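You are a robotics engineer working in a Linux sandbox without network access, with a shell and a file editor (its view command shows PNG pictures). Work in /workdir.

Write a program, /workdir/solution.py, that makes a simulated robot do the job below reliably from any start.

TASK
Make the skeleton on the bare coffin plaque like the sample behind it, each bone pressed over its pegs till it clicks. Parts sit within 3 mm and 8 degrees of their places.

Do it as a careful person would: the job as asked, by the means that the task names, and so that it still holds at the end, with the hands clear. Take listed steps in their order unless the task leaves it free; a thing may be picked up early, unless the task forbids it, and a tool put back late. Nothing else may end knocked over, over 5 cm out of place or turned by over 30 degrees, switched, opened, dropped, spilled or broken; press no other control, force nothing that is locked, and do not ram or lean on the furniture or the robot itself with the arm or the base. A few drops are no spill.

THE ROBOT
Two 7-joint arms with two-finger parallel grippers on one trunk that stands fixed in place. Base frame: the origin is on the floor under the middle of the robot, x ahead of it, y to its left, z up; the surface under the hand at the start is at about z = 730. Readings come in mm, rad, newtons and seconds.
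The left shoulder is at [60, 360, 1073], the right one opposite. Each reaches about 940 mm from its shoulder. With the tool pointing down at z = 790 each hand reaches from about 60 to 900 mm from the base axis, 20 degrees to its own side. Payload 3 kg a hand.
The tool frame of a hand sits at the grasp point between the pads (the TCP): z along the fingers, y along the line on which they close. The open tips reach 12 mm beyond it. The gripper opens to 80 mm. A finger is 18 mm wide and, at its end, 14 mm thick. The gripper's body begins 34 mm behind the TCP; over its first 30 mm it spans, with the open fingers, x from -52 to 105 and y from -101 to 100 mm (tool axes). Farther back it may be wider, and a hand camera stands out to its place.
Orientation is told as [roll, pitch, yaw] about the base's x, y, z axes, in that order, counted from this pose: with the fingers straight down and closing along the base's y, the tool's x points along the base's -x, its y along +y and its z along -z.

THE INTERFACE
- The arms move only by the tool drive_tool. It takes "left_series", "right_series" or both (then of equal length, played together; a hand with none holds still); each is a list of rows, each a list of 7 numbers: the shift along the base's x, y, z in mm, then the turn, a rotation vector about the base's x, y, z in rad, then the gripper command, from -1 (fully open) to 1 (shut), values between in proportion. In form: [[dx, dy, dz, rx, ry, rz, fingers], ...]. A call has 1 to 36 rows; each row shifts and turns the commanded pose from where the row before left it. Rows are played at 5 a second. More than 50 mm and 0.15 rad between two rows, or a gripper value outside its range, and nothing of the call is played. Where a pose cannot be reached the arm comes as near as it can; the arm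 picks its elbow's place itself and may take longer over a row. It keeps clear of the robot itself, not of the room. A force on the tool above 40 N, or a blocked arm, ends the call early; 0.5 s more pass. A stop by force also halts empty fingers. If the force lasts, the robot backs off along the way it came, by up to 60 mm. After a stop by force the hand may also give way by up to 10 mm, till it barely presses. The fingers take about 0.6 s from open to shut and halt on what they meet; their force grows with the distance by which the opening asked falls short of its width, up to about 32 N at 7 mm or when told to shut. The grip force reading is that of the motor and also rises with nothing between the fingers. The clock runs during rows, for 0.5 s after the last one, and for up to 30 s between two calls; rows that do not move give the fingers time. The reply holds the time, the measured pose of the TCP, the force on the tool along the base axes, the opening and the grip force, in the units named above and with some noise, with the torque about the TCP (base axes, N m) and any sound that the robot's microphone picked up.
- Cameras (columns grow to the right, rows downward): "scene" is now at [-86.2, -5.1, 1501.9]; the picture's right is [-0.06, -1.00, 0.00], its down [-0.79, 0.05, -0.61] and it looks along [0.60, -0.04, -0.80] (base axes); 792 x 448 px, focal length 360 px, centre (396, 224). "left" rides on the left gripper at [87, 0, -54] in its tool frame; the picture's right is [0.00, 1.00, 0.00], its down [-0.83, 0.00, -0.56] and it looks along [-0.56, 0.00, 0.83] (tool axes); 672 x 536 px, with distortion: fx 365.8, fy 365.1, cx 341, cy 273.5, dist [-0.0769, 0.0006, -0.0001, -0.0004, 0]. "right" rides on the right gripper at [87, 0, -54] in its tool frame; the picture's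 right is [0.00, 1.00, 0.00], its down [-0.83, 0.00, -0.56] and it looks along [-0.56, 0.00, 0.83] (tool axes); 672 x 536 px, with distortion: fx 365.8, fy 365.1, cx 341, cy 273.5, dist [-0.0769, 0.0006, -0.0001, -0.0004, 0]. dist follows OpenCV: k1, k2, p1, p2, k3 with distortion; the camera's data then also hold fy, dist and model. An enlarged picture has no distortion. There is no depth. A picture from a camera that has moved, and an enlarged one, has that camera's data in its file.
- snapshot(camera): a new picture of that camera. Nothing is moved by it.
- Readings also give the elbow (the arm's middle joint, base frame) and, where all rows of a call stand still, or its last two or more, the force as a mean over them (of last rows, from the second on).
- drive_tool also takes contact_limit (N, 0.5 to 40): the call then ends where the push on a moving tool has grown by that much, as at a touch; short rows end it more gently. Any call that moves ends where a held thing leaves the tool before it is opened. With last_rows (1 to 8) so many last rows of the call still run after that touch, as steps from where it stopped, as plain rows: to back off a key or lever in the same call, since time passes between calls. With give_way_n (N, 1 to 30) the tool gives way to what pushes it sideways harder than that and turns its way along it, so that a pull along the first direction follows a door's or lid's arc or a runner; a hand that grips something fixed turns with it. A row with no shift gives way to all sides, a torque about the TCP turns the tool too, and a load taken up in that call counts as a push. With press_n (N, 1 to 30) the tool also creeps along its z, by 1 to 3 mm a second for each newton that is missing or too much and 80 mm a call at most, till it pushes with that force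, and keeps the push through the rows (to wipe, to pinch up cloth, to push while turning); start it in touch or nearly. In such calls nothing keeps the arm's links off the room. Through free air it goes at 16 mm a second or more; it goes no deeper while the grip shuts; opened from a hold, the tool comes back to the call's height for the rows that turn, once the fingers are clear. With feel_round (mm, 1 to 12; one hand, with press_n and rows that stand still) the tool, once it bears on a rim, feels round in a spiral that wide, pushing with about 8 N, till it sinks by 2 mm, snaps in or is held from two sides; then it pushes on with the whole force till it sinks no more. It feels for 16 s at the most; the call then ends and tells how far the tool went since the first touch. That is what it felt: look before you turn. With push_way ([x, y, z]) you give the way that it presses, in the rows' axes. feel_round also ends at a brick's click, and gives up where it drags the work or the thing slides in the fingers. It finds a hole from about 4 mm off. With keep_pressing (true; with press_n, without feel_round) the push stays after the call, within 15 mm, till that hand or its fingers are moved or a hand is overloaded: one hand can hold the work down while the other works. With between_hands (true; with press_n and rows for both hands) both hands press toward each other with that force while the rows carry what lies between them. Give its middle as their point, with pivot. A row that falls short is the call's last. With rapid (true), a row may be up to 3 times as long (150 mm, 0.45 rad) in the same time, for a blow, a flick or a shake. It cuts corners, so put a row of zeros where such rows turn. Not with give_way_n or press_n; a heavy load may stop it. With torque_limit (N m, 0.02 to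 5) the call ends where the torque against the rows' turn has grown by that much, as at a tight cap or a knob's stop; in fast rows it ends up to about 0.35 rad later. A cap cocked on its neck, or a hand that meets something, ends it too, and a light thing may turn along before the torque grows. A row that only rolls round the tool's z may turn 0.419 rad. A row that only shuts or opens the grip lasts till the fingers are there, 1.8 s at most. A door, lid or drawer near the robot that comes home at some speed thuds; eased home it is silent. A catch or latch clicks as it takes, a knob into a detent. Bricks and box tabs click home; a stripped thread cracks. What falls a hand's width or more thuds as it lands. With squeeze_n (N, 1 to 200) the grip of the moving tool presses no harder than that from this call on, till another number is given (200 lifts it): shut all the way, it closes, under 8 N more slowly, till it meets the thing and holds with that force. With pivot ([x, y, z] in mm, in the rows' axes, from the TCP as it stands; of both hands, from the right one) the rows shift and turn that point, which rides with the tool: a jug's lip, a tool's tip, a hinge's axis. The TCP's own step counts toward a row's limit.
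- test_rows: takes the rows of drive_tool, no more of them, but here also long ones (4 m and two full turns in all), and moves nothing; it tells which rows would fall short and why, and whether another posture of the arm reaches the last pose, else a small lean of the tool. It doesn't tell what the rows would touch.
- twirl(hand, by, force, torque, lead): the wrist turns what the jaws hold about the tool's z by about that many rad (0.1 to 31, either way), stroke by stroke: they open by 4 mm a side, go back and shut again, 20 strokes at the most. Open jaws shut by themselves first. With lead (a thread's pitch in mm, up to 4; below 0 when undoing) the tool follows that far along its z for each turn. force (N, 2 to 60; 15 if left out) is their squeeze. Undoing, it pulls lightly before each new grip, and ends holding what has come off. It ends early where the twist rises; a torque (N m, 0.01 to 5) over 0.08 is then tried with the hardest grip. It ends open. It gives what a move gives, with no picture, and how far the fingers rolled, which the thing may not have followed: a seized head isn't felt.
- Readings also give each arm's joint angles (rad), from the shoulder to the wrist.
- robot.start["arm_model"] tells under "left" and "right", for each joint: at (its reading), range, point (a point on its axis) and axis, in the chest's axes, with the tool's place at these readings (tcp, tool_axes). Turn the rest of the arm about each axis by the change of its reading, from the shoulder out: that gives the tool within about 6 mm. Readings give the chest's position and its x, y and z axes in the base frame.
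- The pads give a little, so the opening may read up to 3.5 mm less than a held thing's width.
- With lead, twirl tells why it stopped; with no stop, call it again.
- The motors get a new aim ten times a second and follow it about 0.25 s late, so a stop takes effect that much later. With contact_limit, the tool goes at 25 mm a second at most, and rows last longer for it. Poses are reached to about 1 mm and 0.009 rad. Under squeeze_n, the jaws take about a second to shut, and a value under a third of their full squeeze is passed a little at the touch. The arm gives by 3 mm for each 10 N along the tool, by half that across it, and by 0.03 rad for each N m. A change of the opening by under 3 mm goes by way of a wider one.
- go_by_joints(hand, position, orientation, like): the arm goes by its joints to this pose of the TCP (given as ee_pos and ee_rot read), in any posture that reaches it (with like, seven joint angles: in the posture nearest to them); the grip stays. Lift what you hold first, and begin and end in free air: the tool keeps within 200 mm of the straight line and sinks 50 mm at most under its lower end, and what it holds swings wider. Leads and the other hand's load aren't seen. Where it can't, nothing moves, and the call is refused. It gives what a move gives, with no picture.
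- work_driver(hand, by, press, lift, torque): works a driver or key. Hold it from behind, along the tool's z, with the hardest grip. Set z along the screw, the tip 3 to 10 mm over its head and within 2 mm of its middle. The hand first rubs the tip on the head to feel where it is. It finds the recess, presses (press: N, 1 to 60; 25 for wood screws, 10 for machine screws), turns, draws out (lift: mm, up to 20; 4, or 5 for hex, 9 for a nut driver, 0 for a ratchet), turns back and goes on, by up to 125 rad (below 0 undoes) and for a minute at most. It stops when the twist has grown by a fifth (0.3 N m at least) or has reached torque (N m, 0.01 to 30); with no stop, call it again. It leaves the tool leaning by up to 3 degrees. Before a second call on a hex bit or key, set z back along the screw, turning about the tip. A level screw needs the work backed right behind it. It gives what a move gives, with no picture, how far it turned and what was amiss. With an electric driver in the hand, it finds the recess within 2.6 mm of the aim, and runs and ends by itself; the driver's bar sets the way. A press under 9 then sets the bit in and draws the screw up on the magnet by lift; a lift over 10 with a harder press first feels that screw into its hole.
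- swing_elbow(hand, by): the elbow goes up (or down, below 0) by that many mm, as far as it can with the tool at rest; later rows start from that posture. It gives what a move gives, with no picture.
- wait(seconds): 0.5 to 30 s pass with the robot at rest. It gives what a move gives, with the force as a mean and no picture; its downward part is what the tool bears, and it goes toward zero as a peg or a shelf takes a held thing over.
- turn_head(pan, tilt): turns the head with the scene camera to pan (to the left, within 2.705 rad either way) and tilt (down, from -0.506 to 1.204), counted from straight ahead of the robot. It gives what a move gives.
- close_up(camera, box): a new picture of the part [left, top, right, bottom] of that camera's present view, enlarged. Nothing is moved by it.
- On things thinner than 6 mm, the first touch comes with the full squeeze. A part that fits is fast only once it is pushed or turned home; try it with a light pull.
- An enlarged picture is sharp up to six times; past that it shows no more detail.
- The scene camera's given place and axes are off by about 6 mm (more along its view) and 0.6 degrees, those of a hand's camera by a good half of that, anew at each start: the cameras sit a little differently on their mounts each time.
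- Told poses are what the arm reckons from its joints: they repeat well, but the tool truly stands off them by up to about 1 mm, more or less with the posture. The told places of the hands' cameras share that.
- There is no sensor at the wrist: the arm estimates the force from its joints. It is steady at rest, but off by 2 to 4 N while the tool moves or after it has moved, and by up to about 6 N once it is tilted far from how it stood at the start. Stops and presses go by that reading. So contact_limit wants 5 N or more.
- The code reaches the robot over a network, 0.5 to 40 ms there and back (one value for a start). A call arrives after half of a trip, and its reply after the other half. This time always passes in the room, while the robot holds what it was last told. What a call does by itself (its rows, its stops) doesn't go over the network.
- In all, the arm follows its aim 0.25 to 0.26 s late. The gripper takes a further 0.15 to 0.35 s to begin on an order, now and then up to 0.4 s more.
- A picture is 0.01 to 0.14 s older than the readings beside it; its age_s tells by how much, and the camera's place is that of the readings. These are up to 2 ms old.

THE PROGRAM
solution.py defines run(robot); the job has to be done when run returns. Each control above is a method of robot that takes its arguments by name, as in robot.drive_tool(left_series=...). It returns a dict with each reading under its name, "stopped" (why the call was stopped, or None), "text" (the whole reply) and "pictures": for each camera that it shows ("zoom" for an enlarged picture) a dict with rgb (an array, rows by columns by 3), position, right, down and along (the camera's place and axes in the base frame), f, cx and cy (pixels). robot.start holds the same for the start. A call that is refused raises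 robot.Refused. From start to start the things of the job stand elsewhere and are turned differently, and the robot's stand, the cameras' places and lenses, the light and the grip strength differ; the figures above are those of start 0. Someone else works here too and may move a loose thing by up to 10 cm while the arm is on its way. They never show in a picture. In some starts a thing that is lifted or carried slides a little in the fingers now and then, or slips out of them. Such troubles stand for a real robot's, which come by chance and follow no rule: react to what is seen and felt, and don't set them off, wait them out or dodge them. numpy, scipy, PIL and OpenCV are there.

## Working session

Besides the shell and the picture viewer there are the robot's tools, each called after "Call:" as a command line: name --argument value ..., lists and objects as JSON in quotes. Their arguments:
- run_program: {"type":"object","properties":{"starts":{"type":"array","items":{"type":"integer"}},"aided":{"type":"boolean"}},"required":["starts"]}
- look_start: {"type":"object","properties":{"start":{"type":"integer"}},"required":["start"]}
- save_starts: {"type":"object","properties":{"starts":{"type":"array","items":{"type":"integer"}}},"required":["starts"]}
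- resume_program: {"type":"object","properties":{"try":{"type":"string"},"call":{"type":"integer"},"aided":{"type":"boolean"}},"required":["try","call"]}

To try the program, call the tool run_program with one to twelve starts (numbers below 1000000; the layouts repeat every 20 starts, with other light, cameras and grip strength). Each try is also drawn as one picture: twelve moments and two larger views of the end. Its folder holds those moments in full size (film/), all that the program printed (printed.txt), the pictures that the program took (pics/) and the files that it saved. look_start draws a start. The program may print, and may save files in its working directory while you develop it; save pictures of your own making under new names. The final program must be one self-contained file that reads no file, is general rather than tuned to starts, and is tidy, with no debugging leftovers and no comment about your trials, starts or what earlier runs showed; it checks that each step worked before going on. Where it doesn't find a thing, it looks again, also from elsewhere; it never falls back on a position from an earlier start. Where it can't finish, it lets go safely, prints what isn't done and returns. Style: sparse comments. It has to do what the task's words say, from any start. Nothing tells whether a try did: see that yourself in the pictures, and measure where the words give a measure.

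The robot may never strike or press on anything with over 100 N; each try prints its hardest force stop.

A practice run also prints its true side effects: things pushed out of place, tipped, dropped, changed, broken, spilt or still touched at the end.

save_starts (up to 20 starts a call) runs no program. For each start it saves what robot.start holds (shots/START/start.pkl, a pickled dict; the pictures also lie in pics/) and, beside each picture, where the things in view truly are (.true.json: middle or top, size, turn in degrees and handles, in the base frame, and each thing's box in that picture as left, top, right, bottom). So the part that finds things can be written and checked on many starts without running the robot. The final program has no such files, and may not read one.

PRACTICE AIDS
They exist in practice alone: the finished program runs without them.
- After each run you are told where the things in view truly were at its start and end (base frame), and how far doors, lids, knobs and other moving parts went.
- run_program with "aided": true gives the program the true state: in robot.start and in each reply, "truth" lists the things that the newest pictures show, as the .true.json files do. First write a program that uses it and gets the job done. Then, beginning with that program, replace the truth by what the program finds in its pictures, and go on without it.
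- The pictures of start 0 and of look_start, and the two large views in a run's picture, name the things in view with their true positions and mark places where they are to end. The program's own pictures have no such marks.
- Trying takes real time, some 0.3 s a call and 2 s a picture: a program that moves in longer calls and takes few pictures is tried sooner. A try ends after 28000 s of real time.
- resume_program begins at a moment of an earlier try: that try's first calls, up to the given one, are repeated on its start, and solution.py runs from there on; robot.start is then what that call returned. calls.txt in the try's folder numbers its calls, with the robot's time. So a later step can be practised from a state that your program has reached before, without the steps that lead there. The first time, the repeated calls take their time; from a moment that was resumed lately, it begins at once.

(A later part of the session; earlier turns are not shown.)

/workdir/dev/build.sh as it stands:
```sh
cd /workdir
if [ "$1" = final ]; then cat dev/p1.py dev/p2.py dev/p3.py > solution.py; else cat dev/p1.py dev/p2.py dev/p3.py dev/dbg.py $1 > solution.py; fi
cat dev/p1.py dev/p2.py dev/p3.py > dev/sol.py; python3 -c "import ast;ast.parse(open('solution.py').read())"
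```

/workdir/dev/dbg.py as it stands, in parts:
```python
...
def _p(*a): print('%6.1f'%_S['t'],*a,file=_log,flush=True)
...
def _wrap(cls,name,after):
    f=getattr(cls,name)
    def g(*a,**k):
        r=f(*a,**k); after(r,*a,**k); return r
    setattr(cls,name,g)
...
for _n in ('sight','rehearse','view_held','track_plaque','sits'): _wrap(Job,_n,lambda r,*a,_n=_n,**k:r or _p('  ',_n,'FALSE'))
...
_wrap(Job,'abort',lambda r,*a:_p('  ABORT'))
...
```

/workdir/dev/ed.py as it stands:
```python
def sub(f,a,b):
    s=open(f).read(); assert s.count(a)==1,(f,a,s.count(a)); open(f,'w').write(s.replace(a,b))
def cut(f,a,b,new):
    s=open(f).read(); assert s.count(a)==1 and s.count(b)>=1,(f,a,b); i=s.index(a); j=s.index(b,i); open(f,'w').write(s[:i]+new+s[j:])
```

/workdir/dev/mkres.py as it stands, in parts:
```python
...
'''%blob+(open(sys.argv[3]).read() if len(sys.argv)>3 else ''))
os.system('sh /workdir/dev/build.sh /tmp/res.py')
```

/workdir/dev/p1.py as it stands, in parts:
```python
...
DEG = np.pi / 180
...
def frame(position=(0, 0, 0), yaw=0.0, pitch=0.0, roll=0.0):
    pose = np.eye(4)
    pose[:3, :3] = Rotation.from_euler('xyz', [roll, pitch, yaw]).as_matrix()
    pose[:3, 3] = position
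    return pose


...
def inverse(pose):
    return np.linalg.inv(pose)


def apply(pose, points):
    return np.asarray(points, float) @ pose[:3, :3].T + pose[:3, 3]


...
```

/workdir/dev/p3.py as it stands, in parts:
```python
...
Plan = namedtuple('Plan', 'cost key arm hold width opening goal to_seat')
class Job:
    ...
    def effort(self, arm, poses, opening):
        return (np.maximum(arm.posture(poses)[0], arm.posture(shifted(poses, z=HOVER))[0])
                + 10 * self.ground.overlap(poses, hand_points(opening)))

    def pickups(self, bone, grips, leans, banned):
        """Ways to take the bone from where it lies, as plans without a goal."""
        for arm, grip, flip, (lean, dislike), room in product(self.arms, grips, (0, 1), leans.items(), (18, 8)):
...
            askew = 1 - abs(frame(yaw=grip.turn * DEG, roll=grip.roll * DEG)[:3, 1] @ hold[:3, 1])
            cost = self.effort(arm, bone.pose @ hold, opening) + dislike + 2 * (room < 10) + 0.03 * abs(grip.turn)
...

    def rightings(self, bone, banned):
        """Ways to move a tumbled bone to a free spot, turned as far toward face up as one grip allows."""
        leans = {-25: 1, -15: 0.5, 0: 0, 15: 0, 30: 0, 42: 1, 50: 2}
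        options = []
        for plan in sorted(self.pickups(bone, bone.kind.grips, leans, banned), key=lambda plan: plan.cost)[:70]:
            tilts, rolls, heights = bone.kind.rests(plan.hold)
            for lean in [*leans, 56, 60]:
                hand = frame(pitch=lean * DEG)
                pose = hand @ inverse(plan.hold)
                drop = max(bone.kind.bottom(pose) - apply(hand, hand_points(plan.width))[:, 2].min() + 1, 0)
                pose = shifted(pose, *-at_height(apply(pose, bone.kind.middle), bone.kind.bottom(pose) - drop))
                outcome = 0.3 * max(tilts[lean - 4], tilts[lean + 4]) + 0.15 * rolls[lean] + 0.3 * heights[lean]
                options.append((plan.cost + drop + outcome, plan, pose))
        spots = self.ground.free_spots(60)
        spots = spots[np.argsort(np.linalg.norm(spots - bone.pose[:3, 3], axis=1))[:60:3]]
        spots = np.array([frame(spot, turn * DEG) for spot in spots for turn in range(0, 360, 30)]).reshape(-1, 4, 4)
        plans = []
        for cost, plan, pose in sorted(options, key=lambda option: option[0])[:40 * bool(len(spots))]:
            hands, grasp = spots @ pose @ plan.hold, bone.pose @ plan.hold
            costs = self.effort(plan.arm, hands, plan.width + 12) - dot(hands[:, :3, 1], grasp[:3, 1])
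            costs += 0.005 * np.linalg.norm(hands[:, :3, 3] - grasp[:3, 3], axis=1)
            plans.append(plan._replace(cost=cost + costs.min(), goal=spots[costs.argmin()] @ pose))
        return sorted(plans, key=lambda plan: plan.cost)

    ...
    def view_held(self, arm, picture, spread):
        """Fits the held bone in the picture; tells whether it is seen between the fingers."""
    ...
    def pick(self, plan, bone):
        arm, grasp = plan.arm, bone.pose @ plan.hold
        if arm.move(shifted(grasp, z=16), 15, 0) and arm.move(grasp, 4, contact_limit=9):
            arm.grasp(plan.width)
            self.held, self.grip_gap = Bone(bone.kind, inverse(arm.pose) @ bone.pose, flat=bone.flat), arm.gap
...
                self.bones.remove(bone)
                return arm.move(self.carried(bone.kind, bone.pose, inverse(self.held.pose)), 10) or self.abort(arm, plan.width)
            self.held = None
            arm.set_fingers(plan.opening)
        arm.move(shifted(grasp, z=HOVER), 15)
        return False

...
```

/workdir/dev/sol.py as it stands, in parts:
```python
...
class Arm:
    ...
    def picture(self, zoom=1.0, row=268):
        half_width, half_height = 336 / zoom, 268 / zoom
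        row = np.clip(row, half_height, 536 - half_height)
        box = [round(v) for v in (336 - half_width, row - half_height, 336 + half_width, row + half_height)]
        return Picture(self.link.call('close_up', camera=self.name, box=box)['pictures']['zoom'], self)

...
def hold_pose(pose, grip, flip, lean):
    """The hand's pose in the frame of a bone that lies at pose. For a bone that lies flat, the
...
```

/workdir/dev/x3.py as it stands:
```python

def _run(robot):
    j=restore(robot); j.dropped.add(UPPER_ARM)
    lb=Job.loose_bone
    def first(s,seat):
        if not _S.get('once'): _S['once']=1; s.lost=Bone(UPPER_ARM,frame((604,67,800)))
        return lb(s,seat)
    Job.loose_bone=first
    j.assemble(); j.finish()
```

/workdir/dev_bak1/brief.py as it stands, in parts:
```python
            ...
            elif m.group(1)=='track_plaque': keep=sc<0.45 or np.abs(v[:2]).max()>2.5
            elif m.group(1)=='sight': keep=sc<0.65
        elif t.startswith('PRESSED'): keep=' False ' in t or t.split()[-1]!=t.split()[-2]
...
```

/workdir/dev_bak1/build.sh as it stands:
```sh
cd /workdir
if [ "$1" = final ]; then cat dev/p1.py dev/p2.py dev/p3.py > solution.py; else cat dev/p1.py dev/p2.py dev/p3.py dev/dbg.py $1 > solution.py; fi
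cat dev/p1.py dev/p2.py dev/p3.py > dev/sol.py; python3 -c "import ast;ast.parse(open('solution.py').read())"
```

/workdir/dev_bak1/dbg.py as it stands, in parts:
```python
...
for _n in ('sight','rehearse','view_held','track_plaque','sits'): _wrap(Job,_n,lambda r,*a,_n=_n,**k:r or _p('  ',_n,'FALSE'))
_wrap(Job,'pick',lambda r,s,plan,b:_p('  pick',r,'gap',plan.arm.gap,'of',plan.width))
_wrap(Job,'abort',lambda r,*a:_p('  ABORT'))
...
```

Call:
resume_program --try "014_start5" --call 409 --aided true

```text
start 5: the program ran to its end; ended at 1519 s after 734 calls; force stops 0; side effects: none; picture: runs/015_start5/film.png
truly, at the start (base frame, mm): coffin plaque middle [625.0, -65.0, 747.0], turned -90.0 degrees; skull middle [566.0, -426.0, 744.0], turned 31.0 degrees; rib cage middle [753.0, 291.0, 744.0], turned -165.0 degrees; hip bone middle [655.0, -400.0, 744.0], turned -80.0 degrees; upper arm bone middle [561.0, 104.0, 744.0], turned 23.0 degrees; upper arm bone middle [750.0, -240.0, 744.0], turned -176.0 degrees; forearm bone middle [661.0, 102.0, 744.0], turned -100.0 degrees; forearm bone middle [616.0, -318.0, 744.0], turned -70.0 degrees; thigh bone middle [631.0, 235.0, 744.0], turned -46.0 degrees; thigh bone middle [550.0, -225.0, 744.0], turned -102.0 degrees; shin bone middle [644.0, 160.0, 744.0], turned -143.0 degrees; shin bone middle [645.0, -230.0, 744.0], turned -84.0 degrees; foot bone middle [537.0, 178.0, 744.0], turned -60.0 degrees; foot bone middle [532.0, -314.0, 744.0], turned -105.0 degrees; skeleton kit board middle [720.0, -65.0, 734.0], turned -90.0 degrees; ball of twine middle [563.0, 412.0, 766.0], turned -100.0 degrees
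truly, at the end (base frame, mm): coffin plaque middle [626.0, -65.0, 747.0], turned -90.0 degrees; skull middle [753.0, -64.0, 753.0], turned -89.0 degrees; rib cage middle [698.0, -65.0, 753.0], turned -90.0 degrees; hip bone middle [654.0, -65.0, 753.0], turned -90.0 degrees; upper arm bone middle [540.0, 104.0, 760.0], turned 86.0 degrees; upper arm bone middle [699.0, -121.0, 753.0], turned 90.0 degrees; forearm bone middle [641.0, -9.0, 753.0], turned -90.0 degrees; forearm bone middle [642.0, -121.0, 753.0], turned -90.0 degrees; thigh bone middle [604.0, -46.0, 753.0], turned -90.0 degrees; thigh bone middle [604.0, -84.0, 753.0], turned -90.0 degrees; shin bone middle [543.0, -46.0, 753.0], turned -90.0 degrees; shin bone middle [543.0, -84.0, 753.0], turned -90.0 degrees; foot bone middle [499.0, -46.0, 753.0], turned -90.0 degrees; foot bone middle [499.0, -84.0, 753.0], turned -88.0 degrees; ball of twine middle [563.0, 412.0, 766.0], turned -100.0 degrees; winding peg middle [715.0, 472.0, 761.0], turned -90.0 degrees
Not done, missing from the plaque: left upper arm bone
```

```bash
cd /workdir; python3 dev/brief.py 015
```

```text
== 015_start5 Not done, missing from the plaque: left upper arm bone
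 527.4 EXAMINE upper arm bone [561.24 54.04 753.07] #4 (([560., 54., 745.]), 'tilt 0', True) [([561.0, 54.0, 744.0], 180)]
 566.5 touch left [698.38 -8.57 759.29] 758.5821740113795
 573.6 touch left [708.6 -8.54 759.38] 758.4821740113795
 580.9 touch left [688.16 -8.6 759.21] 758.4641200956719
 580.9 PLAN left upper arm bone [698. -8. 758. 0.] 38.0 ('left', (0, 0, 10, 0), 1, -25) tilt 180->95 [545. 120. -0.] call 54
 617.4 EXAMINE upper arm bone [540.08 119.76 750.07] #14 (([542., 120., 761.]), 'tilt 90', False_) [([542.0, 120.0, 760.0], 90)]
 617.4 PLAN left upper arm bone [ 547. 120. 761. -100.] 4.6 ('right', (0, 0, 10, 0), 1, -25) tilt 90->15 [511. 119. 150.] call 69
 640.7 pick False gap 28.3 of 10.4
 640.7 PLAN left upper arm bone [ 547. 120. 761. -100.] 5.3 ('right', (0, 0, 10, 0), 1, -15) tilt 90->25 [512. 119. 150.] call 94
 650.9 pick False gap 28.1 of 10.4
 650.9 PLAN left upper arm bone [ 547. 120. 761. -100.] 6.1 ('right', (0, 0, 10, 0), 1, 0) tilt 90->34 [513. 118. 150.] call 105
 661.5 pick False gap 28.1 of 10.4
 661.5 fit sight upper arm bone #20 0.11 188 [-0.18 0.25 -0.52 -0.27 1.31 0.13]
 661.5 sight FALSE
 680.4 EXAMINE upper arm bone [541.94 119.76 750.07] #24 (([542., 113., 760.]), 'tilt 90', False_) [([542.0, 113.0, 760.0], 90)]
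 680.4 PLAN left upper arm bone [547. 113. 760. -96.] 6.1 ('left', (0, 0, 10, 0), 1, 0) tilt 90->34 [ 543. 120. -180.] call 116
 688.0 fit sight upper arm bone #25 0.61 212 [-0.27 -0.01 -0.13 -0.82 0.39 0.58]
 696.4 pick False gap 28.3 of 10.4
 696.4 fit sight upper arm bone #26 0.62 212 [-0.05 -0.15 -0.11 -0.91 0.4 0.54]
 696.4 PLAN left upper arm bone [547. 113. 760. -96.] 6.2 ('right', (0, 0, 10, 0), 0, 30) tilt 90->35 [ 543. 120. -180.] call 141
 706.0 fit sight upper arm bone #27 0.60 149 [ 0.18 0.35 -1.99 -0.46 0.08 0.45]
 715.0 pick False gap 28.1 of 10.4
 715.0 fit sight upper arm bone #28 0.59 148 [ 0.05 0.43 -1.83 -0.5 -0. 0.02]
 715.0 PLAN left upper arm bone [547. 113. 760. -96.] 6.2 ('right', (0, 0, 10, 0), 1, 0) tilt 90->34 [513. 148. 150.] call 154
 730.1 pick False gap 28.3 of 10.4
 730.1 PLAN left upper arm bone [547. 113. 760. -96.] 7.5 ('left', (0, 0, 10, 0), 1, 15) tilt 90->45 [ 544. 120. -180.] call 165
 737.8 fit sight upper arm bone #31 0.61 203 [ 0.12 0.29 -0.04 -0.35 0.22 0.62]
 746.1 pick False gap 28.1 of 10.4
 746.1 fit sight upper arm bone #32 0.63 203 [-0.31 0.26 0.16 0.14 0.1 0.6 ]
 746.1 PLAN left upper arm bone [547. 113. 760. -96.] 8.2 ('right', (0, 0, 10, 0), 1, 15) tilt 90->45 [513. 148. 150.] call 178
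 762.6 pick False gap 28.1 of 10.4
 762.6 fit sight upper arm bone #34 0.63 203 [-0.1 0.76 -1.23 -0.67 0.47 0.31]
 762.6 PLAN left upper arm bone [547. 113. 760. -96.] 8.2 ('right', (0, 0, 10, 0), 0, 15) tilt 90->50 [ 544. 120. -180.] call 191
 769.2 fit sight upper arm bone #35 0.62 208 [ 0.92 1.03 -1.45 -0.65 0.09 0.07]
 777.8 pick False gap 28.1 of 10.4
 777.8 fit sight upper arm bone #36 0.63 208 [ 0.96 1.03 -1.52 -0.77 0.24 0.07]
 777.8 PLAN left upper arm bone [547. 113. 760. -96.] 9.4 ('right', (0, 0, 10, 0), 0, 42) tilt 90->23 [ 542. 120. -180.] call 202
 780.0 fit sight upper arm bone #37 0.62 121 [-0.23 0.85 -1.74 -0.97 0.16 -2.16]
 788.9 pick False gap 28.3 of 10.4
 788.9 fit sight upper arm bone #38 0.62 121 [-0.16 0.91 -1.43 -1.14 0.27 -2.34]
 788.9 PLAN left upper arm bone [547. 113. 760. -96.] 9.7 ('left', (0, 0, 10, 0), 1, 30) tilt 90->60 [ 545. 120. -180.] call 213
 799.9 fit sight upper arm bone #39 0.54 152 [-0.56 1.19 0.19 -0.63 -0.31 0.56]
 808.5 pick False gap 28.1 of 10.4
 808.5 fit sight upper arm bone #40 0.54 149 [-0.37 0.87 0.1 -0.7 -0.37 0.27]
 808.5 PLAN left upper arm bone [547. 113. 760. -96.] 10.4 ('right', (0, 0, 10, 0), 1, 30) tilt 90->60 [514. 148. 150.] call 226
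 826.4 pick False gap 28.3 of 10.4
 826.4 PLAN left upper arm bone [547. 113. 760. -96.] 10.5 ('right', (0, 0, 10, 0), 0, 0) tilt 90->65 [ 545. 120. -180.] call 239
 841.3 pick False gap 28.3 of 10.4
 841.3 PLAN left upper arm bone [547. 113. 760. -96.] 10.7 ('left', (0, 0, 10, 0), 0, 0) tilt 90->65 [ 545. 120. -180.] call 250
 864.0 pick False gap 28.3 of 10.4
 864.0 PLAN left upper arm bone [547. 113. 760. -96.] 12.5 ('right', (0, 0, 10, 0), 0, 50) tilt 90->15 [ 541. 120. -180.] call 263
 886.8 pick False gap 28.1 of 10.4
 886.8 fit sight upper arm bone #48 0.44 142 [ 0.15 -1.45 -1.02 0.02 0.68 -0.23]
 886.8 PLAN left upper arm bone [547. 113. 760. -96.] 16.4 ('left', (0, 0, 10, 0), 0, 15) tilt 90->50 [ 544. 120. -180.] call 276
 901.0 fit sight upper arm bone #49 0.58 204 [-0.29 1.58 1.06 -0. 0.08 0.08]
 909.1 pick False gap 28.3 of 10.4
 909.1 fit sight upper arm bone #50 0.59 205 [-0.14 1.66 0.88 -0.04 0.05 0.1 ]
 909.1 PLAN left upper arm bone [547. 113. 760. -96.] 19.3 ('left', (0, 0, 10, 0), 1, -15) tilt 90->25 [ 542. 120. -180.] call 289
 915.8 fit sight upper arm bone #51 0.64 213 [-0.17 1.53 0.86 0.08 0.44 0.35]
 924.0 pick False gap 28.1 of 10.4
... 92 more
1485.3 fit sight upper arm bone #125 0.63 200 [-0.06 0.09 -1.35 -0.56 0.75 0.08]
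1494.1 pick False gap 28.1 of 10.4
1494.1 PLAN left upper arm bone [ 546. 104. 761. -111.] 23.4 ('right', (0, 0, 10, 0), 0, 15) tilt 90->50 [ 544. 90. -180.] call 715
1500.7 fit sight upper arm bone #127 0.63 210 [ 1.14 0.33 -1.34 -0.57 0.51 -0.34]
1508.6 pick False gap 28.1 of 10.4
1519.2 END real 1364 s
```

```bash
cd /workdir; cat > /tmp/e.py <<'E'
import sys; sys.path.insert(0,'/workdir/dev')
from ed import *
f='/workdir/dev/p3.py'
cut(f,"            key, opening = (arm.name, grip, flip, lean), min(grip.width + room, 80)","    def rightings(",'''            key, hold = (arm.name, grip, flip, lean), hold_pose(bone.pose, grip, flip, lean * DEG)
            x, y, z = apply(inverse(hold), bone.kind.corners).T
            width = grip.width if bone.flat else 2 * np.abs(y[(np.abs(x) < 9) & (z > -12)]).max(initial=grip.width / 2)
            opening = min(width + room, 80)
            askew = 1 - abs(frame(yaw=grip.turn * DEG, roll=grip.roll * DEG)[:3, 1] @ hold[:3, 1])
            cost = self.effort(arm, bone.pose @ hold, opening) + dislike + 2 * (room < 10) + 0.03 * abs(grip.turn)
            yield Plan(cost + 150 * askew + 15 * banned.count(key), key, arm, hold, width, opening, None, False)

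''')
cut(f,"            if -4 < arm.gap - plan.width < 5 and (","                self.bones.remove(bone)",'''            gripped = -4 < arm.gap - plan.width < 5 if bone.flat else arm.gap > 5
            if gripped and (not bone.flat or self.view_held(arm, arm.picture(1.3, 536), (2, 2, .2, .4, .4, 4))):
''')
f='/workdir/dev/dbg.py'
sub(f,"_wrap(Job,'pick',lambda r,s,plan,b:_p('  pick',r,'gap',plan.arm.gap,'of',plan.width))","_wrap(Job,'pick',lambda r,s,plan,b:_p('  pick',r,'gap',s.grip_gap,'of','%.1f'%plan.width))")
E
python3 /tmp/e.py; sed -i "s/elif m.group(1)=='sight': keep=sc<0.65/elif m.group(1)=='sight': keep=sc<0.58/; s/if len(out)>70: out=out\[:60\]+\['... %d more'%(len(out)-66)\]/if len(out)>50: out=out[:40]+['... %d more'%(len(out)-46)]/" dev/brief.py; python3 dev/mkres.py 014_start5 409 dev/x3.py
```

```text
(no output)
```

Call:
resume_program --try "014_start5" --call 409 --aided true

```text
start 5: the program ran to its end; ended at 741 s after 167 calls; force stops 0; side effects: none; picture: runs/016_start5/film.png
truly, at the start (base frame, mm): coffin plaque middle [625.0, -65.0, 747.0], turned -90.0 degrees; skull middle [566.0, -426.0, 744.0], turned 31.0 degrees; rib cage middle [753.0, 291.0, 744.0], turned -165.0 degrees; hip bone middle [655.0, -400.0, 744.0], turned -80.0 degrees; upper arm bone middle [561.0, 104.0, 744.0], turned 23.0 degrees; upper arm bone middle [750.0, -240.0, 744.0], turned -176.0 degrees; forearm bone middle [661.0, 102.0, 744.0], turned -100.0 degrees; forearm bone middle [616.0, -318.0, 744.0], turned -70.0 degrees; thigh bone middle [631.0, 235.0, 744.0], turned -46.0 degrees; thigh bone middle [550.0, -225.0, 744.0], turned -102.0 degrees; shin bone middle [644.0, 160.0, 744.0], turned -143.0 degrees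; shin bone middle [645.0, -230.0, 744.0], turned -84.0 degrees; foot bone middle [537.0, 178.0, 744.0], turned -60.0 degrees; foot bone middle [532.0, -314.0, 744.0], turned -105.0 degrees; skeleton kit board middle [720.0, -65.0, 734.0], turned -90.0 degrees; ball of twine middle [563.0, 412.0, 766.0], turned -100.0 degrees
truly, at the end (base frame, mm): coffin plaque middle [626.0, -65.0, 747.0], turned -90.0 degrees; skull middle [753.0, -64.0, 753.0], turned -89.0 degrees; rib cage middle [698.0, -65.0, 753.0], turned -90.0 degrees; hip bone middle [654.0, -65.0, 753.0], turned -90.0 degrees; upper arm bone middle [699.0, -9.0, 753.0], turned -89.0 degrees; upper arm bone middle [699.0, -121.0, 753.0], turned 90.0 degrees; forearm bone middle [641.0, -9.0, 753.0], turned -90.0 degrees; forearm bone middle [642.0, -121.0, 753.0], turned -90.0 degrees; thigh bone middle [604.0, -46.0, 753.0], turned -90.0 degrees; thigh bone middle [604.0, -84.0, 753.0], turned -90.0 degrees; shin bone middle [543.0, -46.0, 753.0], turned -90.0 degrees; shin bone middle [543.0, -84.0, 753.0], turned -90.0 degrees; foot bone middle [498.0, -47.0, 753.0], turned -90.0 degrees; foot bone middle [499.0, -85.0, 753.0], turned -88.0 degrees
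All bones clicked home and were seen in place.
```

```bash
cd /workdir; python3 dev/brief.py 016
```

```text
== 016_start5 All bones clicked home and were seen in place.
 527.4 EXAMINE upper arm bone [561.38 53.97 753.07] #4 (([560., 54., 745.]), 'tilt 0', True) [([561.0, 54.0, 744.0], 180)]
 567.3 touch left [698.34 -8.73 759.2 ] 758.4641200956719
 574.7 touch left [708.56 -8.71 759.29] 758.582120011672
 581.8 touch left [688.12 -8.75 759.11] 758.582048011936
 581.8 PLAN left upper arm bone [698. -9. 758. 0.] 38.0 ('left', (0, 0, 10, 0), 1, -25) tilt 180->95 [545. 120. -0.] call 54
 618.1 EXAMINE upper arm bone [540.04 120.68 750.07] #14 (([537., 121., 761.]), 'tilt 90', False_) [([537.0, 121.0, 760.0], 90)]
 618.1 PLAN left upper arm bone [543. 121. 761. -97.] 4.6 ('right', (0, 0, 10, 0), 1, -25) tilt 90->15 [511. 119. 150.] call 69
 672.2 EXAMINE upper arm bone [510.2 118.2 753.07] #20 (([511., 118., 745.]), 'tilt 0', True) [([511.0, 119.0, 744.0], 0)]
 741.2 END real 492 s
```

```bash
cd /workdir; sh dev/build.sh; echo built
```

```text
built
```

Call:
run_program --starts '[11,12,13,14,16,17,19]'

```text
start 11: the program ran to its end; ended at 475 s after 369 calls; force stops 0; side effects: none; picture: runs/017_start11/film.png
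truly, at the start (base frame, mm): coffin plaque middle [525.0, 35.0, 747.0], turned -90.0 degrees; skull middle [471.0, -288.0, 744.0], turned 175.0 degrees; rib cage middle [365.0, 268.0, 744.0], turned -115.0 degrees; hip bone middle [555.0, -300.0, 744.0], turned -80.0 degrees; upper arm bone middle [468.0, 206.0, 744.0], turned -21.0 degrees; upper arm bone middle [625.0, -137.0, 744.0], turned -176.0 degrees; forearm bone middle [561.0, 202.0, 744.0], turned -100.0 degrees; forearm bone middle [516.0, -218.0, 744.0], turned -70.0 degrees; thigh bone middle [540.0, 356.0, 744.0], turned 36.0 degrees; thigh bone middle [450.0, -125.0, 744.0], turned -102.0 degrees; shin bone middle [534.0, 270.0, 744.0], turned -8.0 degrees; shin bone middle [545.0, -130.0, 744.0], turned -84.0 degrees; foot bone middle [458.0, 271.0, 744.0], turned 154.0 degrees; foot bone middle [436.0, -196.0, 744.0], turned 51.0 degrees; skeleton kit board middle [620.0, 35.0, 734.0], turned -90.0 degrees; skeleton sample middle [815.0, 35.0, 884.0], turned -90.0 degrees
truly, at the end (base frame, mm): coffin plaque middle [524.0, 34.0, 747.0], turned -89.0 degrees; skull middle [651.0, 35.0, 753.0], turned -90.0 degrees; rib cage middle [596.0, 34.0, 753.0], turned -90.0 degrees; hip bone middle [552.0, 34.0, 753.0], turned -90.0 degrees; upper arm bone middle [597.0, 91.0, 753.0], turned -90.0 degrees; upper arm bone middle [598.0, -21.0, 753.0], turned -90.0 degrees; forearm bone middle [539.0, 90.0, 753.0], turned -90.0 degrees; forearm bone middle [540.0, -22.0, 753.0], turned -90.0 degrees; thigh bone middle [502.0, 53.0, 753.0], turned 90.0 degrees; thigh bone middle [502.0, 15.0, 753.0], turned -90.0 degrees; shin bone middle [441.0, 52.0, 753.0], turned 90.0 degrees; shin bone middle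 [441.0, 14.0, 753.0], turned -89.0 degrees; foot bone middle [397.0, 52.0, 753.0], turned -89.0 degrees; foot bone middle [397.0, 14.0, 753.0], turned -89.0 degrees; ball of twine middle [528.0, 491.0, 766.0], turned -69.0 degrees; winding peg middle [615.0, 528.0, 761.0], turned -90.0 degrees
All bones clicked home and were seen in place.

start 12: the program ran to its end; ended at 609 s after 464 calls; force stops 0; side effects: none; picture: runs/017_start12/film.png
truly, at the start (base frame, mm): coffin plaque middle [525.0, -15.0, 747.0], turned -90.0 degrees; skull middle [466.0, -352.0, 744.0], turned 48.0 degrees; rib cage middle [672.0, 151.0, 744.0], turned 68.0 degrees; hip bone middle [544.0, -339.0, 744.0], turned -128.0 degrees; upper arm bone middle [450.0, 145.0, 744.0], turned -75.0 degrees; upper arm bone middle [635.0, -180.0, 744.0], turned -120.0 degrees; forearm bone middle [561.0, 152.0, 744.0], turned -100.0 degrees; forearm bone middle [516.0, -268.0, 744.0], turned -70.0 degrees; thigh bone middle [533.0, 313.0, 744.0], turned -78.0 degrees; thigh bone middle [459.0, -163.0, 744.0], turned 123.0 degrees; shin bone middle [525.0, 230.0, 744.0], turned -115.0 degrees; shin bone middle [545.0, -180.0, 744.0], turned -84.0 degrees; foot bone middle [437.0, 228.0, 744.0], turned -60.0 degrees; foot bone middle [432.0, -264.0, 744.0], turned -105.0 degrees; skeleton kit board middle [620.0, -15.0, 734.0], turned -90.0 degrees; skeleton sample middle [815.0, -15.0, 884.0], turned -90.0 degrees
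truly, at the end (base frame, mm): coffin plaque middle [526.0, -16.0, 747.0], turned -90.0 degrees; skull middle [653.0, -15.0, 753.0], turned -89.0 degrees; rib cage middle [598.0, -15.0, 753.0], turned -90.0 degrees; hip bone middle [554.0, -15.0, 753.0], turned -90.0 degrees; upper arm bone middle [599.0, 41.0, 753.0], turned -90.0 degrees; upper arm bone middle [600.0, -71.0, 753.0], turned -91.0 degrees; forearm bone middle [541.0, 41.0, 753.0], turned -90.0 degrees; forearm bone middle [542.0, -71.0, 753.0], turned -90.0 degrees; thigh bone middle [504.0, 3.0, 753.0], turned -90.0 degrees; thigh bone middle [504.0, -35.0, 753.0], turned 90.0 degrees; shin bone middle [443.0, 3.0, 753.0], turned -90.0 degrees; shin bone middle [443.0, -35.0, 753.0], turned -90.0 degrees; foot bone middle [399.0, 3.0, 753.0], turned -89.0 degrees; foot bone middle [399.0, -36.0, 753.0], turned -88.0 degrees; ball of twine middle [522.0, 438.0, 766.0], turned -110.0 degrees; winding peg middle [615.0, 478.0, 761.0], turned -90.0 degrees
All bones clicked home and were seen in place.

start 13: the program ran to its end; ended at 456 s after 374 calls; force stops 0; side effects: none; picture: runs/017_start13/film.png
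truly, at the start (base frame, mm): coffin plaque middle [525.0, 35.0, 747.0], turned -90.0 degrees; skull middle [709.0, -227.0, 744.0], turned -76.0 degrees; rib cage middle [692.0, 329.0, 744.0], turned 79.0 degrees; hip bone middle [555.0, -300.0, 744.0], turned -80.0 degrees; upper arm bone middle [450.0, 195.0, 744.0], turned -75.0 degrees; upper arm bone middle [615.0, -115.0, 744.0], turned 24.0 degrees; forearm bone middle [561.0, 202.0, 744.0], turned -100.0 degrees; forearm bone middle [516.0, -218.0, 744.0], turned -70.0 degrees; thigh bone middle [525.0, 365.0, 744.0], turned -82.0 degrees; thigh bone middle [434.0, -106.0, 744.0], turned 133.0 degrees; shin bone middle [520.0, 263.0, 744.0], turned 28.0 degrees; shin bone middle [545.0, -130.0, 744.0], turned -84.0 degrees; foot bone middle [437.0, 278.0, 744.0], turned -60.0 degrees; foot bone middle [415.0, -212.0, 744.0], turned -163.0 degrees; skeleton kit board middle [620.0, 35.0, 734.0], turned -90.0 degrees; skeleton sample middle [815.0, 35.0, 884.0], turned -90.0 degrees
truly, at the end (base frame, mm): coffin plaque middle [526.0, 33.0, 747.0], turned -90.0 degrees; skull middle [653.0, 33.0, 753.0], turned -90.0 degrees; rib cage middle [598.0, 33.0, 753.0], turned -90.0 degrees; hip bone middle [554.0, 33.0, 753.0], turned -90.0 degrees; upper arm bone middle [599.0, 89.0, 753.0], turned -90.0 degrees; upper arm bone middle [599.0, -23.0, 753.0], turned 89.0 degrees; forearm bone middle [542.0, 89.0, 753.0], turned -90.0 degrees; forearm bone middle [542.0, -23.0, 753.0], turned -90.0 degrees; thigh bone middle [504.0, 52.0, 753.0], turned -91.0 degrees; thigh bone middle [504.0, 14.0, 753.0], turned 90.0 degrees; shin bone middle [443.0, 52.0, 753.0], turned 90.0 degrees; shin bone middle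 [443.0, 14.0, 753.0], turned -90.0 degrees; foot bone middle [399.0, 52.0, 753.0], turned -91.0 degrees; foot bone middle [399.0, 14.0, 753.0], turned -90.0 degrees; ball of twine middle [515.0, 516.0, 766.0], turned -101.0 degrees; winding peg middle [615.0, 528.0, 761.0], turned -90.0 degrees
All bones clicked home and were seen in place.

start 14: the program ran to its end; ended at 500 s after 407 calls; force stops 0; side effects: none; picture: runs/017_start14/film.png
truly, at the start (base frame, mm): coffin plaque middle [575.0, -65.0, 747.0], turned -90.0 degrees; skull middle [483.0, -383.0, 744.0], turned -34.0 degrees; rib cage middle [720.0, 280.0, 744.0], turned 95.0 degrees; hip bone middle [605.0, -400.0, 744.0], turned -80.0 degrees; upper arm bone middle [500.0, 95.0, 744.0], turned -75.0 degrees; upper arm bone middle [685.0, -230.0, 744.0], turned -120.0 degrees; forearm bone middle [611.0, 102.0, 744.0], turned -100.0 degrees; forearm bone middle [549.0, -308.0, 744.0], turned 78.0 degrees; thigh bone middle [555.0, 279.0, 744.0], turned 82.0 degrees; thigh bone middle [500.0, -225.0, 744.0], turned -102.0 degrees; shin bone middle [563.0, 179.0, 744.0], turned -67.0 degrees; shin bone middle [581.0, -233.0, 744.0], turned 175.0 degrees; foot bone middle [487.0, 179.0, 744.0], turned -60.0 degrees; foot bone middle [466.0, -295.0, 744.0], turned -112.0 degrees; ball of twine middle [549.0, 397.0, 766.0], turned -106.0 degrees; winding peg middle [665.0, 428.0, 761.0], turned -90.0 degrees
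truly, at the end (base frame, mm): coffin plaque middle [576.0, -65.0, 747.0], turned -90.0 degrees; skull middle [703.0, -65.0, 753.0], turned -90.0 degrees; rib cage middle [648.0, -65.0, 753.0], turned -90.0 degrees; hip bone middle [604.0, -65.0, 753.0], turned -90.0 degrees; upper arm bone middle [649.0, -9.0, 753.0], turned -91.0 degrees; upper arm bone middle [649.0, -121.0, 753.0], turned 90.0 degrees; forearm bone middle [591.0, -9.0, 753.0], turned -90.0 degrees; forearm bone middle [591.0, -121.0, 753.0], turned -90.0 degrees; thigh bone middle [554.0, -46.0, 753.0], turned 90.0 degrees; thigh bone middle [554.0, -84.0, 753.0], turned -90.0 degrees; shin bone middle [493.0, -46.0, 753.0], turned -90.0 degrees; shin bone middle [493.0, -84.0, 753.0], turned 90.0 degrees; foot bone middle [448.0, -46.0, 753.0], turned -90.0 degrees; foot bone middle [448.0, -84.0, 753.0], turned -89.0 degrees; ball of twine middle [549.0, 397.0, 766.0], turned -106.0 degrees; winding peg middle [665.0, 472.0, 761.0], turned -90.0 degrees
All bones clicked home and were seen in place.

start 16: the program ran to its end; ended at 510 s after 394 calls; force stops 0; side effects: none; picture: runs/017_start16/film.png
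truly, at the start (base frame, mm): coffin plaque middle [625.0, 35.0, 747.0], turned -90.0 degrees; skull middle [760.0, -277.0, 744.0], turned 23.0 degrees; rib cage middle [761.0, 345.0, 744.0], turned 59.0 degrees; hip bone middle [655.0, -300.0, 744.0], turned -80.0 degrees; upper arm bone middle [566.0, 178.0, 744.0], turned -119.0 degrees; upper arm bone middle [735.0, -130.0, 744.0], turned -120.0 degrees; forearm bone middle [661.0, 202.0, 744.0], turned -100.0 degrees; forearm bone middle [634.0, -223.0, 744.0], turned -150.0 degrees; thigh bone middle [625.0, 365.0, 744.0], turned -82.0 degrees; thigh bone middle [550.0, -125.0, 744.0], turned -102.0 degrees; shin bone middle [625.0, 280.0, 744.0], turned -115.0 degrees; shin bone middle [645.0, -130.0, 744.0], turned -84.0 degrees; foot bone middle [537.0, 278.0, 744.0], turned -60.0 degrees; foot bone middle [532.0, -200.0, 744.0], turned 45.0 degrees; ball of twine middle [639.0, 513.0, 766.0], turned -114.0 degrees; winding peg middle [715.0, 528.0, 761.0], turned -90.0 degrees
truly, at the end (base frame, mm): coffin plaque middle [602.0, 82.0, 747.0], turned -89.0 degrees; skull middle [729.0, 84.0, 753.0], turned -89.0 degrees; rib cage middle [674.0, 83.0, 753.0], turned -90.0 degrees; hip bone middle [630.0, 83.0, 753.0], turned -89.0 degrees; upper arm bone middle [674.0, 139.0, 753.0], turned -88.0 degrees; upper arm bone middle [676.0, 27.0, 753.0], turned -89.0 degrees; forearm bone middle [617.0, 138.0, 753.0], turned -89.0 degrees; forearm bone middle [618.0, 26.0, 753.0], turned -89.0 degrees; thigh bone middle [580.0, 101.0, 753.0], turned -89.0 degrees; thigh bone middle [580.0, 63.0, 753.0], turned -89.0 degrees; shin bone middle [519.0, 100.0, 753.0], turned -89.0 degrees; shin bone middle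 [519.0, 62.0, 753.0], turned 91.0 degrees; foot bone middle [474.0, 99.0, 753.0], turned -89.0 degrees; foot bone middle [475.0, 61.0, 753.0], turned -89.0 degrees; ball of twine middle [639.0, 513.0, 766.0], turned -114.0 degrees; winding peg middle [715.0, 528.0, 761.0], turned -90.0 degrees
All bones clicked home and were seen in place.

start 17: the program ran to its end; ended at 516 s after 398 calls; force stops 0; side effects: none; picture: runs/017_start17/film.png
truly, at the start (base frame, mm): coffin plaque middle [632.0, -17.0, 747.0], turned -90.0 degrees; skull middle [742.0, -380.0, 744.0], turned 96.0 degrees; rib cage middle [790.0, 152.0, 744.0], turned 129.0 degrees; hip bone middle [663.0, -351.0, 744.0], turned -80.0 degrees; upper arm bone middle [556.0, 143.0, 744.0], turned -75.0 degrees; upper arm bone middle [742.0, -181.0, 744.0], turned -120.0 degrees; forearm bone middle [667.0, 150.0, 744.0], turned -100.0 degrees; forearm bone middle [609.0, -270.0, 744.0], turned 74.0 degrees; thigh bone middle [627.0, 332.0, 744.0], turned -179.0 degrees; thigh bone middle [557.0, -177.0, 744.0], turned -102.0 degrees; shin bone middle [629.0, 247.0, 744.0], turned -103.0 degrees; shin bone middle [652.0, -181.0, 744.0], turned -84.0 degrees; foot bone middle [561.0, 237.0, 744.0], turned -26.0 degrees; foot bone middle [539.0, -266.0, 744.0], turned -105.0 degrees; ball of twine middle [586.0, 433.0, 766.0], turned -66.0 degrees; skeleton kit board middle [727.0, -16.0, 734.0], turned -90.0 degrees
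truly, at the end (base frame, mm): coffin plaque middle [630.0, -16.0, 747.0], turned -89.0 degrees; skull middle [758.0, -15.0, 753.0], turned -89.0 degrees; rib cage middle [702.0, -16.0, 753.0], turned -89.0 degrees; hip bone middle [658.0, -16.0, 753.0], turned -89.0 degrees; upper arm bone middle [703.0, 41.0, 753.0], turned 91.0 degrees; upper arm bone middle [704.0, -71.0, 753.0], turned 90.0 degrees; forearm bone middle [645.0, 40.0, 753.0], turned -89.0 degrees; forearm bone middle [647.0, -72.0, 753.0], turned -90.0 degrees; thigh bone middle [608.0, 3.0, 753.0], turned -89.0 degrees; thigh bone middle [609.0, -35.0, 753.0], turned -90.0 degrees; shin bone middle [547.0, 2.0, 753.0], turned -90.0 degrees; shin bone middle [548.0, -36.0, 753.0], turned -89.0 degrees; foot bone middle [503.0, 2.0, 753.0], turned -89.0 degrees; ball of twine middle [586.0, 433.0, 766.0], turned -66.0 degrees; winding peg middle [715.0, 478.0, 761.0], turned -90.0 degrees; winding peg middle [715.0, 522.0, 761.0], turned -90.0 degrees
All bones clicked home and were seen in place.

start 19: the program ran to its end; ended at 524 s after 384 calls; force stops 0; side effects: none; picture: runs/017_start19/film.png
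truly, at the start (base frame, mm): coffin plaque middle [675.0, 85.0, 747.0], turned -90.0 degrees; skull middle [863.0, -154.0, 744.0], turned -115.0 degrees; rib cage middle [803.0, 438.0, 744.0], turned -52.0 degrees; hip bone middle [689.0, -241.0, 744.0], turned 10.0 degrees; upper arm bone middle [599.0, 264.0, 744.0], turned -13.0 degrees; upper arm bone middle [785.0, -80.0, 744.0], turned -120.0 degrees; forearm bone middle [699.0, 257.0, 744.0], turned 75.0 degrees; forearm bone middle [653.0, -160.0, 744.0], turned 125.0 degrees; thigh bone middle [664.0, 432.0, 744.0], turned 122.0 degrees; thigh bone middle [600.0, -75.0, 744.0], turned -102.0 degrees; shin bone middle [675.0, 330.0, 744.0], turned -115.0 degrees; shin bone middle [695.0, -80.0, 744.0], turned -84.0 degrees; foot bone middle [600.0, 343.0, 744.0], turned -131.0 degrees; foot bone middle [582.0, -164.0, 744.0], turned -105.0 degrees; ball of twine middle [611.0, 540.0, 766.0], turned -121.0 degrees; skeleton kit board middle [770.0, 85.0, 734.0], turned -90.0 degrees
truly, at the end (base frame, mm): coffin plaque middle [675.0, 84.0, 747.0], turned -90.0 degrees; skull middle [802.0, 83.0, 753.0], turned -89.0 degrees; rib cage middle [747.0, 84.0, 753.0], turned -90.0 degrees; hip bone middle [703.0, 84.0, 753.0], turned -90.0 degrees; upper arm bone middle [748.0, 140.0, 753.0], turned -90.0 degrees; upper arm bone middle [748.0, 28.0, 753.0], turned -90.0 degrees; forearm bone middle [691.0, 140.0, 753.0], turned -90.0 degrees; forearm bone middle [690.0, 28.0, 753.0], turned -90.0 degrees; thigh bone middle [653.0, 103.0, 753.0], turned 90.0 degrees; thigh bone middle [653.0, 65.0, 753.0], turned 89.0 degrees; shin bone middle [592.0, 104.0, 753.0], turned -90.0 degrees; shin bone middle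 [592.0, 66.0, 753.0], turned 90.0 degrees; foot bone middle [548.0, 104.0, 753.0], turned -90.0 degrees; ball of twine middle [611.0, 540.0, 766.0], turned -121.0 degrees; winding peg middle [765.0, 578.0, 761.0], turned -90.0 degrees; winding peg middle [765.0, 622.0, 761.0], turned -90.0 degrees
All bones clicked home and were seen in place.
```

```bash
cd /workdir; python3 dev/brief.py 017
```

```text
== 017_start11 All bones clicked home and were seen in place.
 146.4 pick False gap 0.0 of 41.8
 146.4 sight FALSE
 153.1 !! right stopped in row 2 (right hand): the held thing left the tool; the commanded pose is now the measured one [ 404.7 -265.6 757.5] [-1.9 0.6 1.2] 54.6
 160.6 fit track_plaque plaque #27 0.82 281 [ 2.91 0.05 0.64 0.09 -0.36 -0.81]
 226.5 PLAN right foot bone [ 434. -195. 739. 141.] 6.0 ('left', (10, 0, 14, 0), 0, 15) seat call 167
 277.8 fit track_plaque plaque #47 0.73 364 [ 2.08 -2.73 0.35 -0.07 0.3 -0.59]
 460.9 at [-0.19 0.1 0.47] [ 0.14 -0.24 0.03] F [-4.2 0.2 12.5]
 474.6 END real 964 s
== 017_start12 All bones clicked home and were seen in place.
 119.2 !! right stopped in row 12 (right hand): the held thing left the tool; the commanded pose is now the measured one [580.1 46.4 788.3] [-0.9 0.2 -0.4] 0.0
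 119.2 travel FAILED right [600.79 -13.93 789.17 0.12 29.61 -0.03] [580.1 46.4 788.3 -26.46 20.89 100.87]
 145.8 EXAMINE rib cage [597.95 75.82 753.47] #24 (([600., 75., 751.]), 'tilt 12', False_) []
 145.8 PLAN rib cage [600. 73. 746. 135.] 2.0 ('right', (1, 0, 56, 0), 0, 30) tilt 12->5 [660. 120. 150.] call 80
 202.7 EXAMINE rib cage [656.69 122.8 753.47] #30 (([660., 121., 745.]), 'tilt 0', True) []
 244.3 fit track_plaque plaque #35 0.44 370 [ 0.15 0.11 0.21 -0.08 -0.17 -0.02]
 255.2 pick True gap 39.4 of 41.8
 267.2 at [0.52 0.7 5.97] [-0.31 0.03 -0.06] F [-0.9 0.3 5.8]
 274.3 at [0.98 0.78 5.88] [ 0.08 -0.01 0.28] F [-1. -1. 6.6]
 278.9 !! right stopped in row 3 (right hand): it sank and bears again, or is held from two sides; the commanded pose is now t [655.4 -12.5 765.6] [0.1 0.3 0.8] 39.4
 435.8 PLAN left thigh bone [534. 313. 739. 12.] 9.4 ('left', (0, 90, 64, 0), 1, 30) [570. 300. 0.] call 315
 495.9 !! left stopped in row 5 (left hand): the held thing left the tool; the commanded pose is now the measured one [451.2 236. 788.9] [-2.2 -0.1 -2.1] 0.0
 499.2 pick False gap 13.0 of 14.0
 608.6 END real 1070 s
== 017_start13 All bones clicked home and were seen in place.
 95.2 PLAN rib cage [692. 328. 739. 170.] 4.6 ('left', (1, 0, 56, 0), 1, 22) seat call 66
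 309.3 PLAN left thigh bone [525. 364. 739. 8.] 8.9 ('left', (0, 90, 64, 0), 1, 15) [570. 330. 0.] call 242
 456.2 END real 935 s
== 017_start14 All bones clicked home and were seen in place.
 156.4 at [0.42 0.17 5.83] [0.46 0.09 0.12] F [-2. -1.7 5.3]
 270.7 fit view_held upper arm bone #51 0.90 103 [ 1.01 -2.87 -0.05 0.03 0.08 2.11]
 287.6 PLAN right forearm bone [ 539. -307. 739. 169.] 6.2 ('right', (0, 0, 12, 0), 1, 15) [ 600. -210. 120.] call 225
 334.5 PLAN left thigh bone [554. 279. 739. 172.] 10.8 ('left', (0, 90, 64, 0), 0, 38) [540. 240. 180.] call 263
 463.8 sight FALSE
 465.2 sight FALSE
 500.1 END real 963 s
== 017_start16 All bones clicked home and were seen in place.
 97.1 PLAN rib cage [762. 345. 738. 148.] 4.5 ('left', (1, 0, 56, 0), 1, 15) seat call 66
 163.2 at [0.04 0.66 5.79] [ 0.11 -0.11 0.06] F [-1.8 0. 4.7]
 173.1 at [1.7 0.49 2.26] [ 0.27 0.93 -0.08] F [-3.2 -4.1 13.6]
 184.2 at [ 2.8 -0.61 6.06] [ 0.17 -6.47 -2.08] F [1.5 0. 2.9]
 185.5 touch right [732.05 84.8 760.95] 758.7865262715891
 185.5 PLAN hip bone [ 655. -299. 740. 10.] 6.0 ('right', (2, 0, 52, 0), 0, 15) seat call 128
 351.4 PLAN left thigh bone [625. 364. 738. 8.] 9.3 ('left', (0, 90, 64, 0), 1, 30) [690. 330. 0.] call 258
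 510.1 END real 1001 s
== 017_start17 All bones clicked home and were seen in place.
 96.7 PLAN rib cage [ 790. 152. 739. -140.] 10.1 ('left', (0, 90, 54, 0), 0, 0) [ 750. 180. -120.] call 66
 185.7 at [-0.52 0.87 5.87] [ 0.26 -0.22 -0.2 ] F [-0.6 1.1 5.9]
 192.4 at [0.87 0.14 6.15] [ 0.08 0.16 -0.02] F [-0.7 -0.7 3.8]
 196.6 !! right stopped in row 3 (right hand): it sank and bears again, or is held from two sides; the commanded pose is now t [761.6 -14.5 765.2] [ 0.3 -1.2 -0.7] 40.4
 321.1 PLAN right forearm bone [ 601. -269. 739. 164.] 4.2 ('right', (0, 0, 12, 0), 1, 22) seat call 243
 347.8 PLAN left thigh bone [626. 331. 739. 92.] 10.2 ('left', (0, 0, 12, 0), 1, 45) [690. 300. 90.] call 264
 407.8 fit view_held foot bone #72 0.21 176 [ 1.35 0.64 0.01 -0. -0.01 -2.5 ]
 515.5 END real 964 s
== 017_start19 All bones clicked home and were seen in place.
 134.6 PLAN skull [ 868. -155. 739. -25.] 4.3 ('right', (3, 18, 42, 0), 1, 30) seat call 89
 161.2 at [0.03 0.26 5.51] [-0.04 0.12 -0.17] F [-3.2 -1.5 4.5]
 168.0 at [-0.24 0.43 5.71] [-0.08 -0.07 0.19] F [-1.7 -1.2 3.9]
 170.7 !! right stopped in row 3 (right hand): it sank and bears again, or is held from two sides; the commanded pose is now t [806.5 83.1 764.2] [ 1.1 -0.2 1. ] 40.0
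 202.6 fit view_held hip bone #32 0.68 214 [ 2.27 -0.45 -0.02 0.11 0.55 5.59]
 362.5 PLAN left thigh bone [667. 433. 740. 31.] 11.2 ('left', (0, 90, 64, 0), 1, 38) [720. 390. 30.] call 252
 483.9 PLAN left forearm bone [690. 259. 740. 165.] 4.8 ('left', (0, 0, 12, 0), 1, 15) seat call 355
 523.6 END real 1005 s
```

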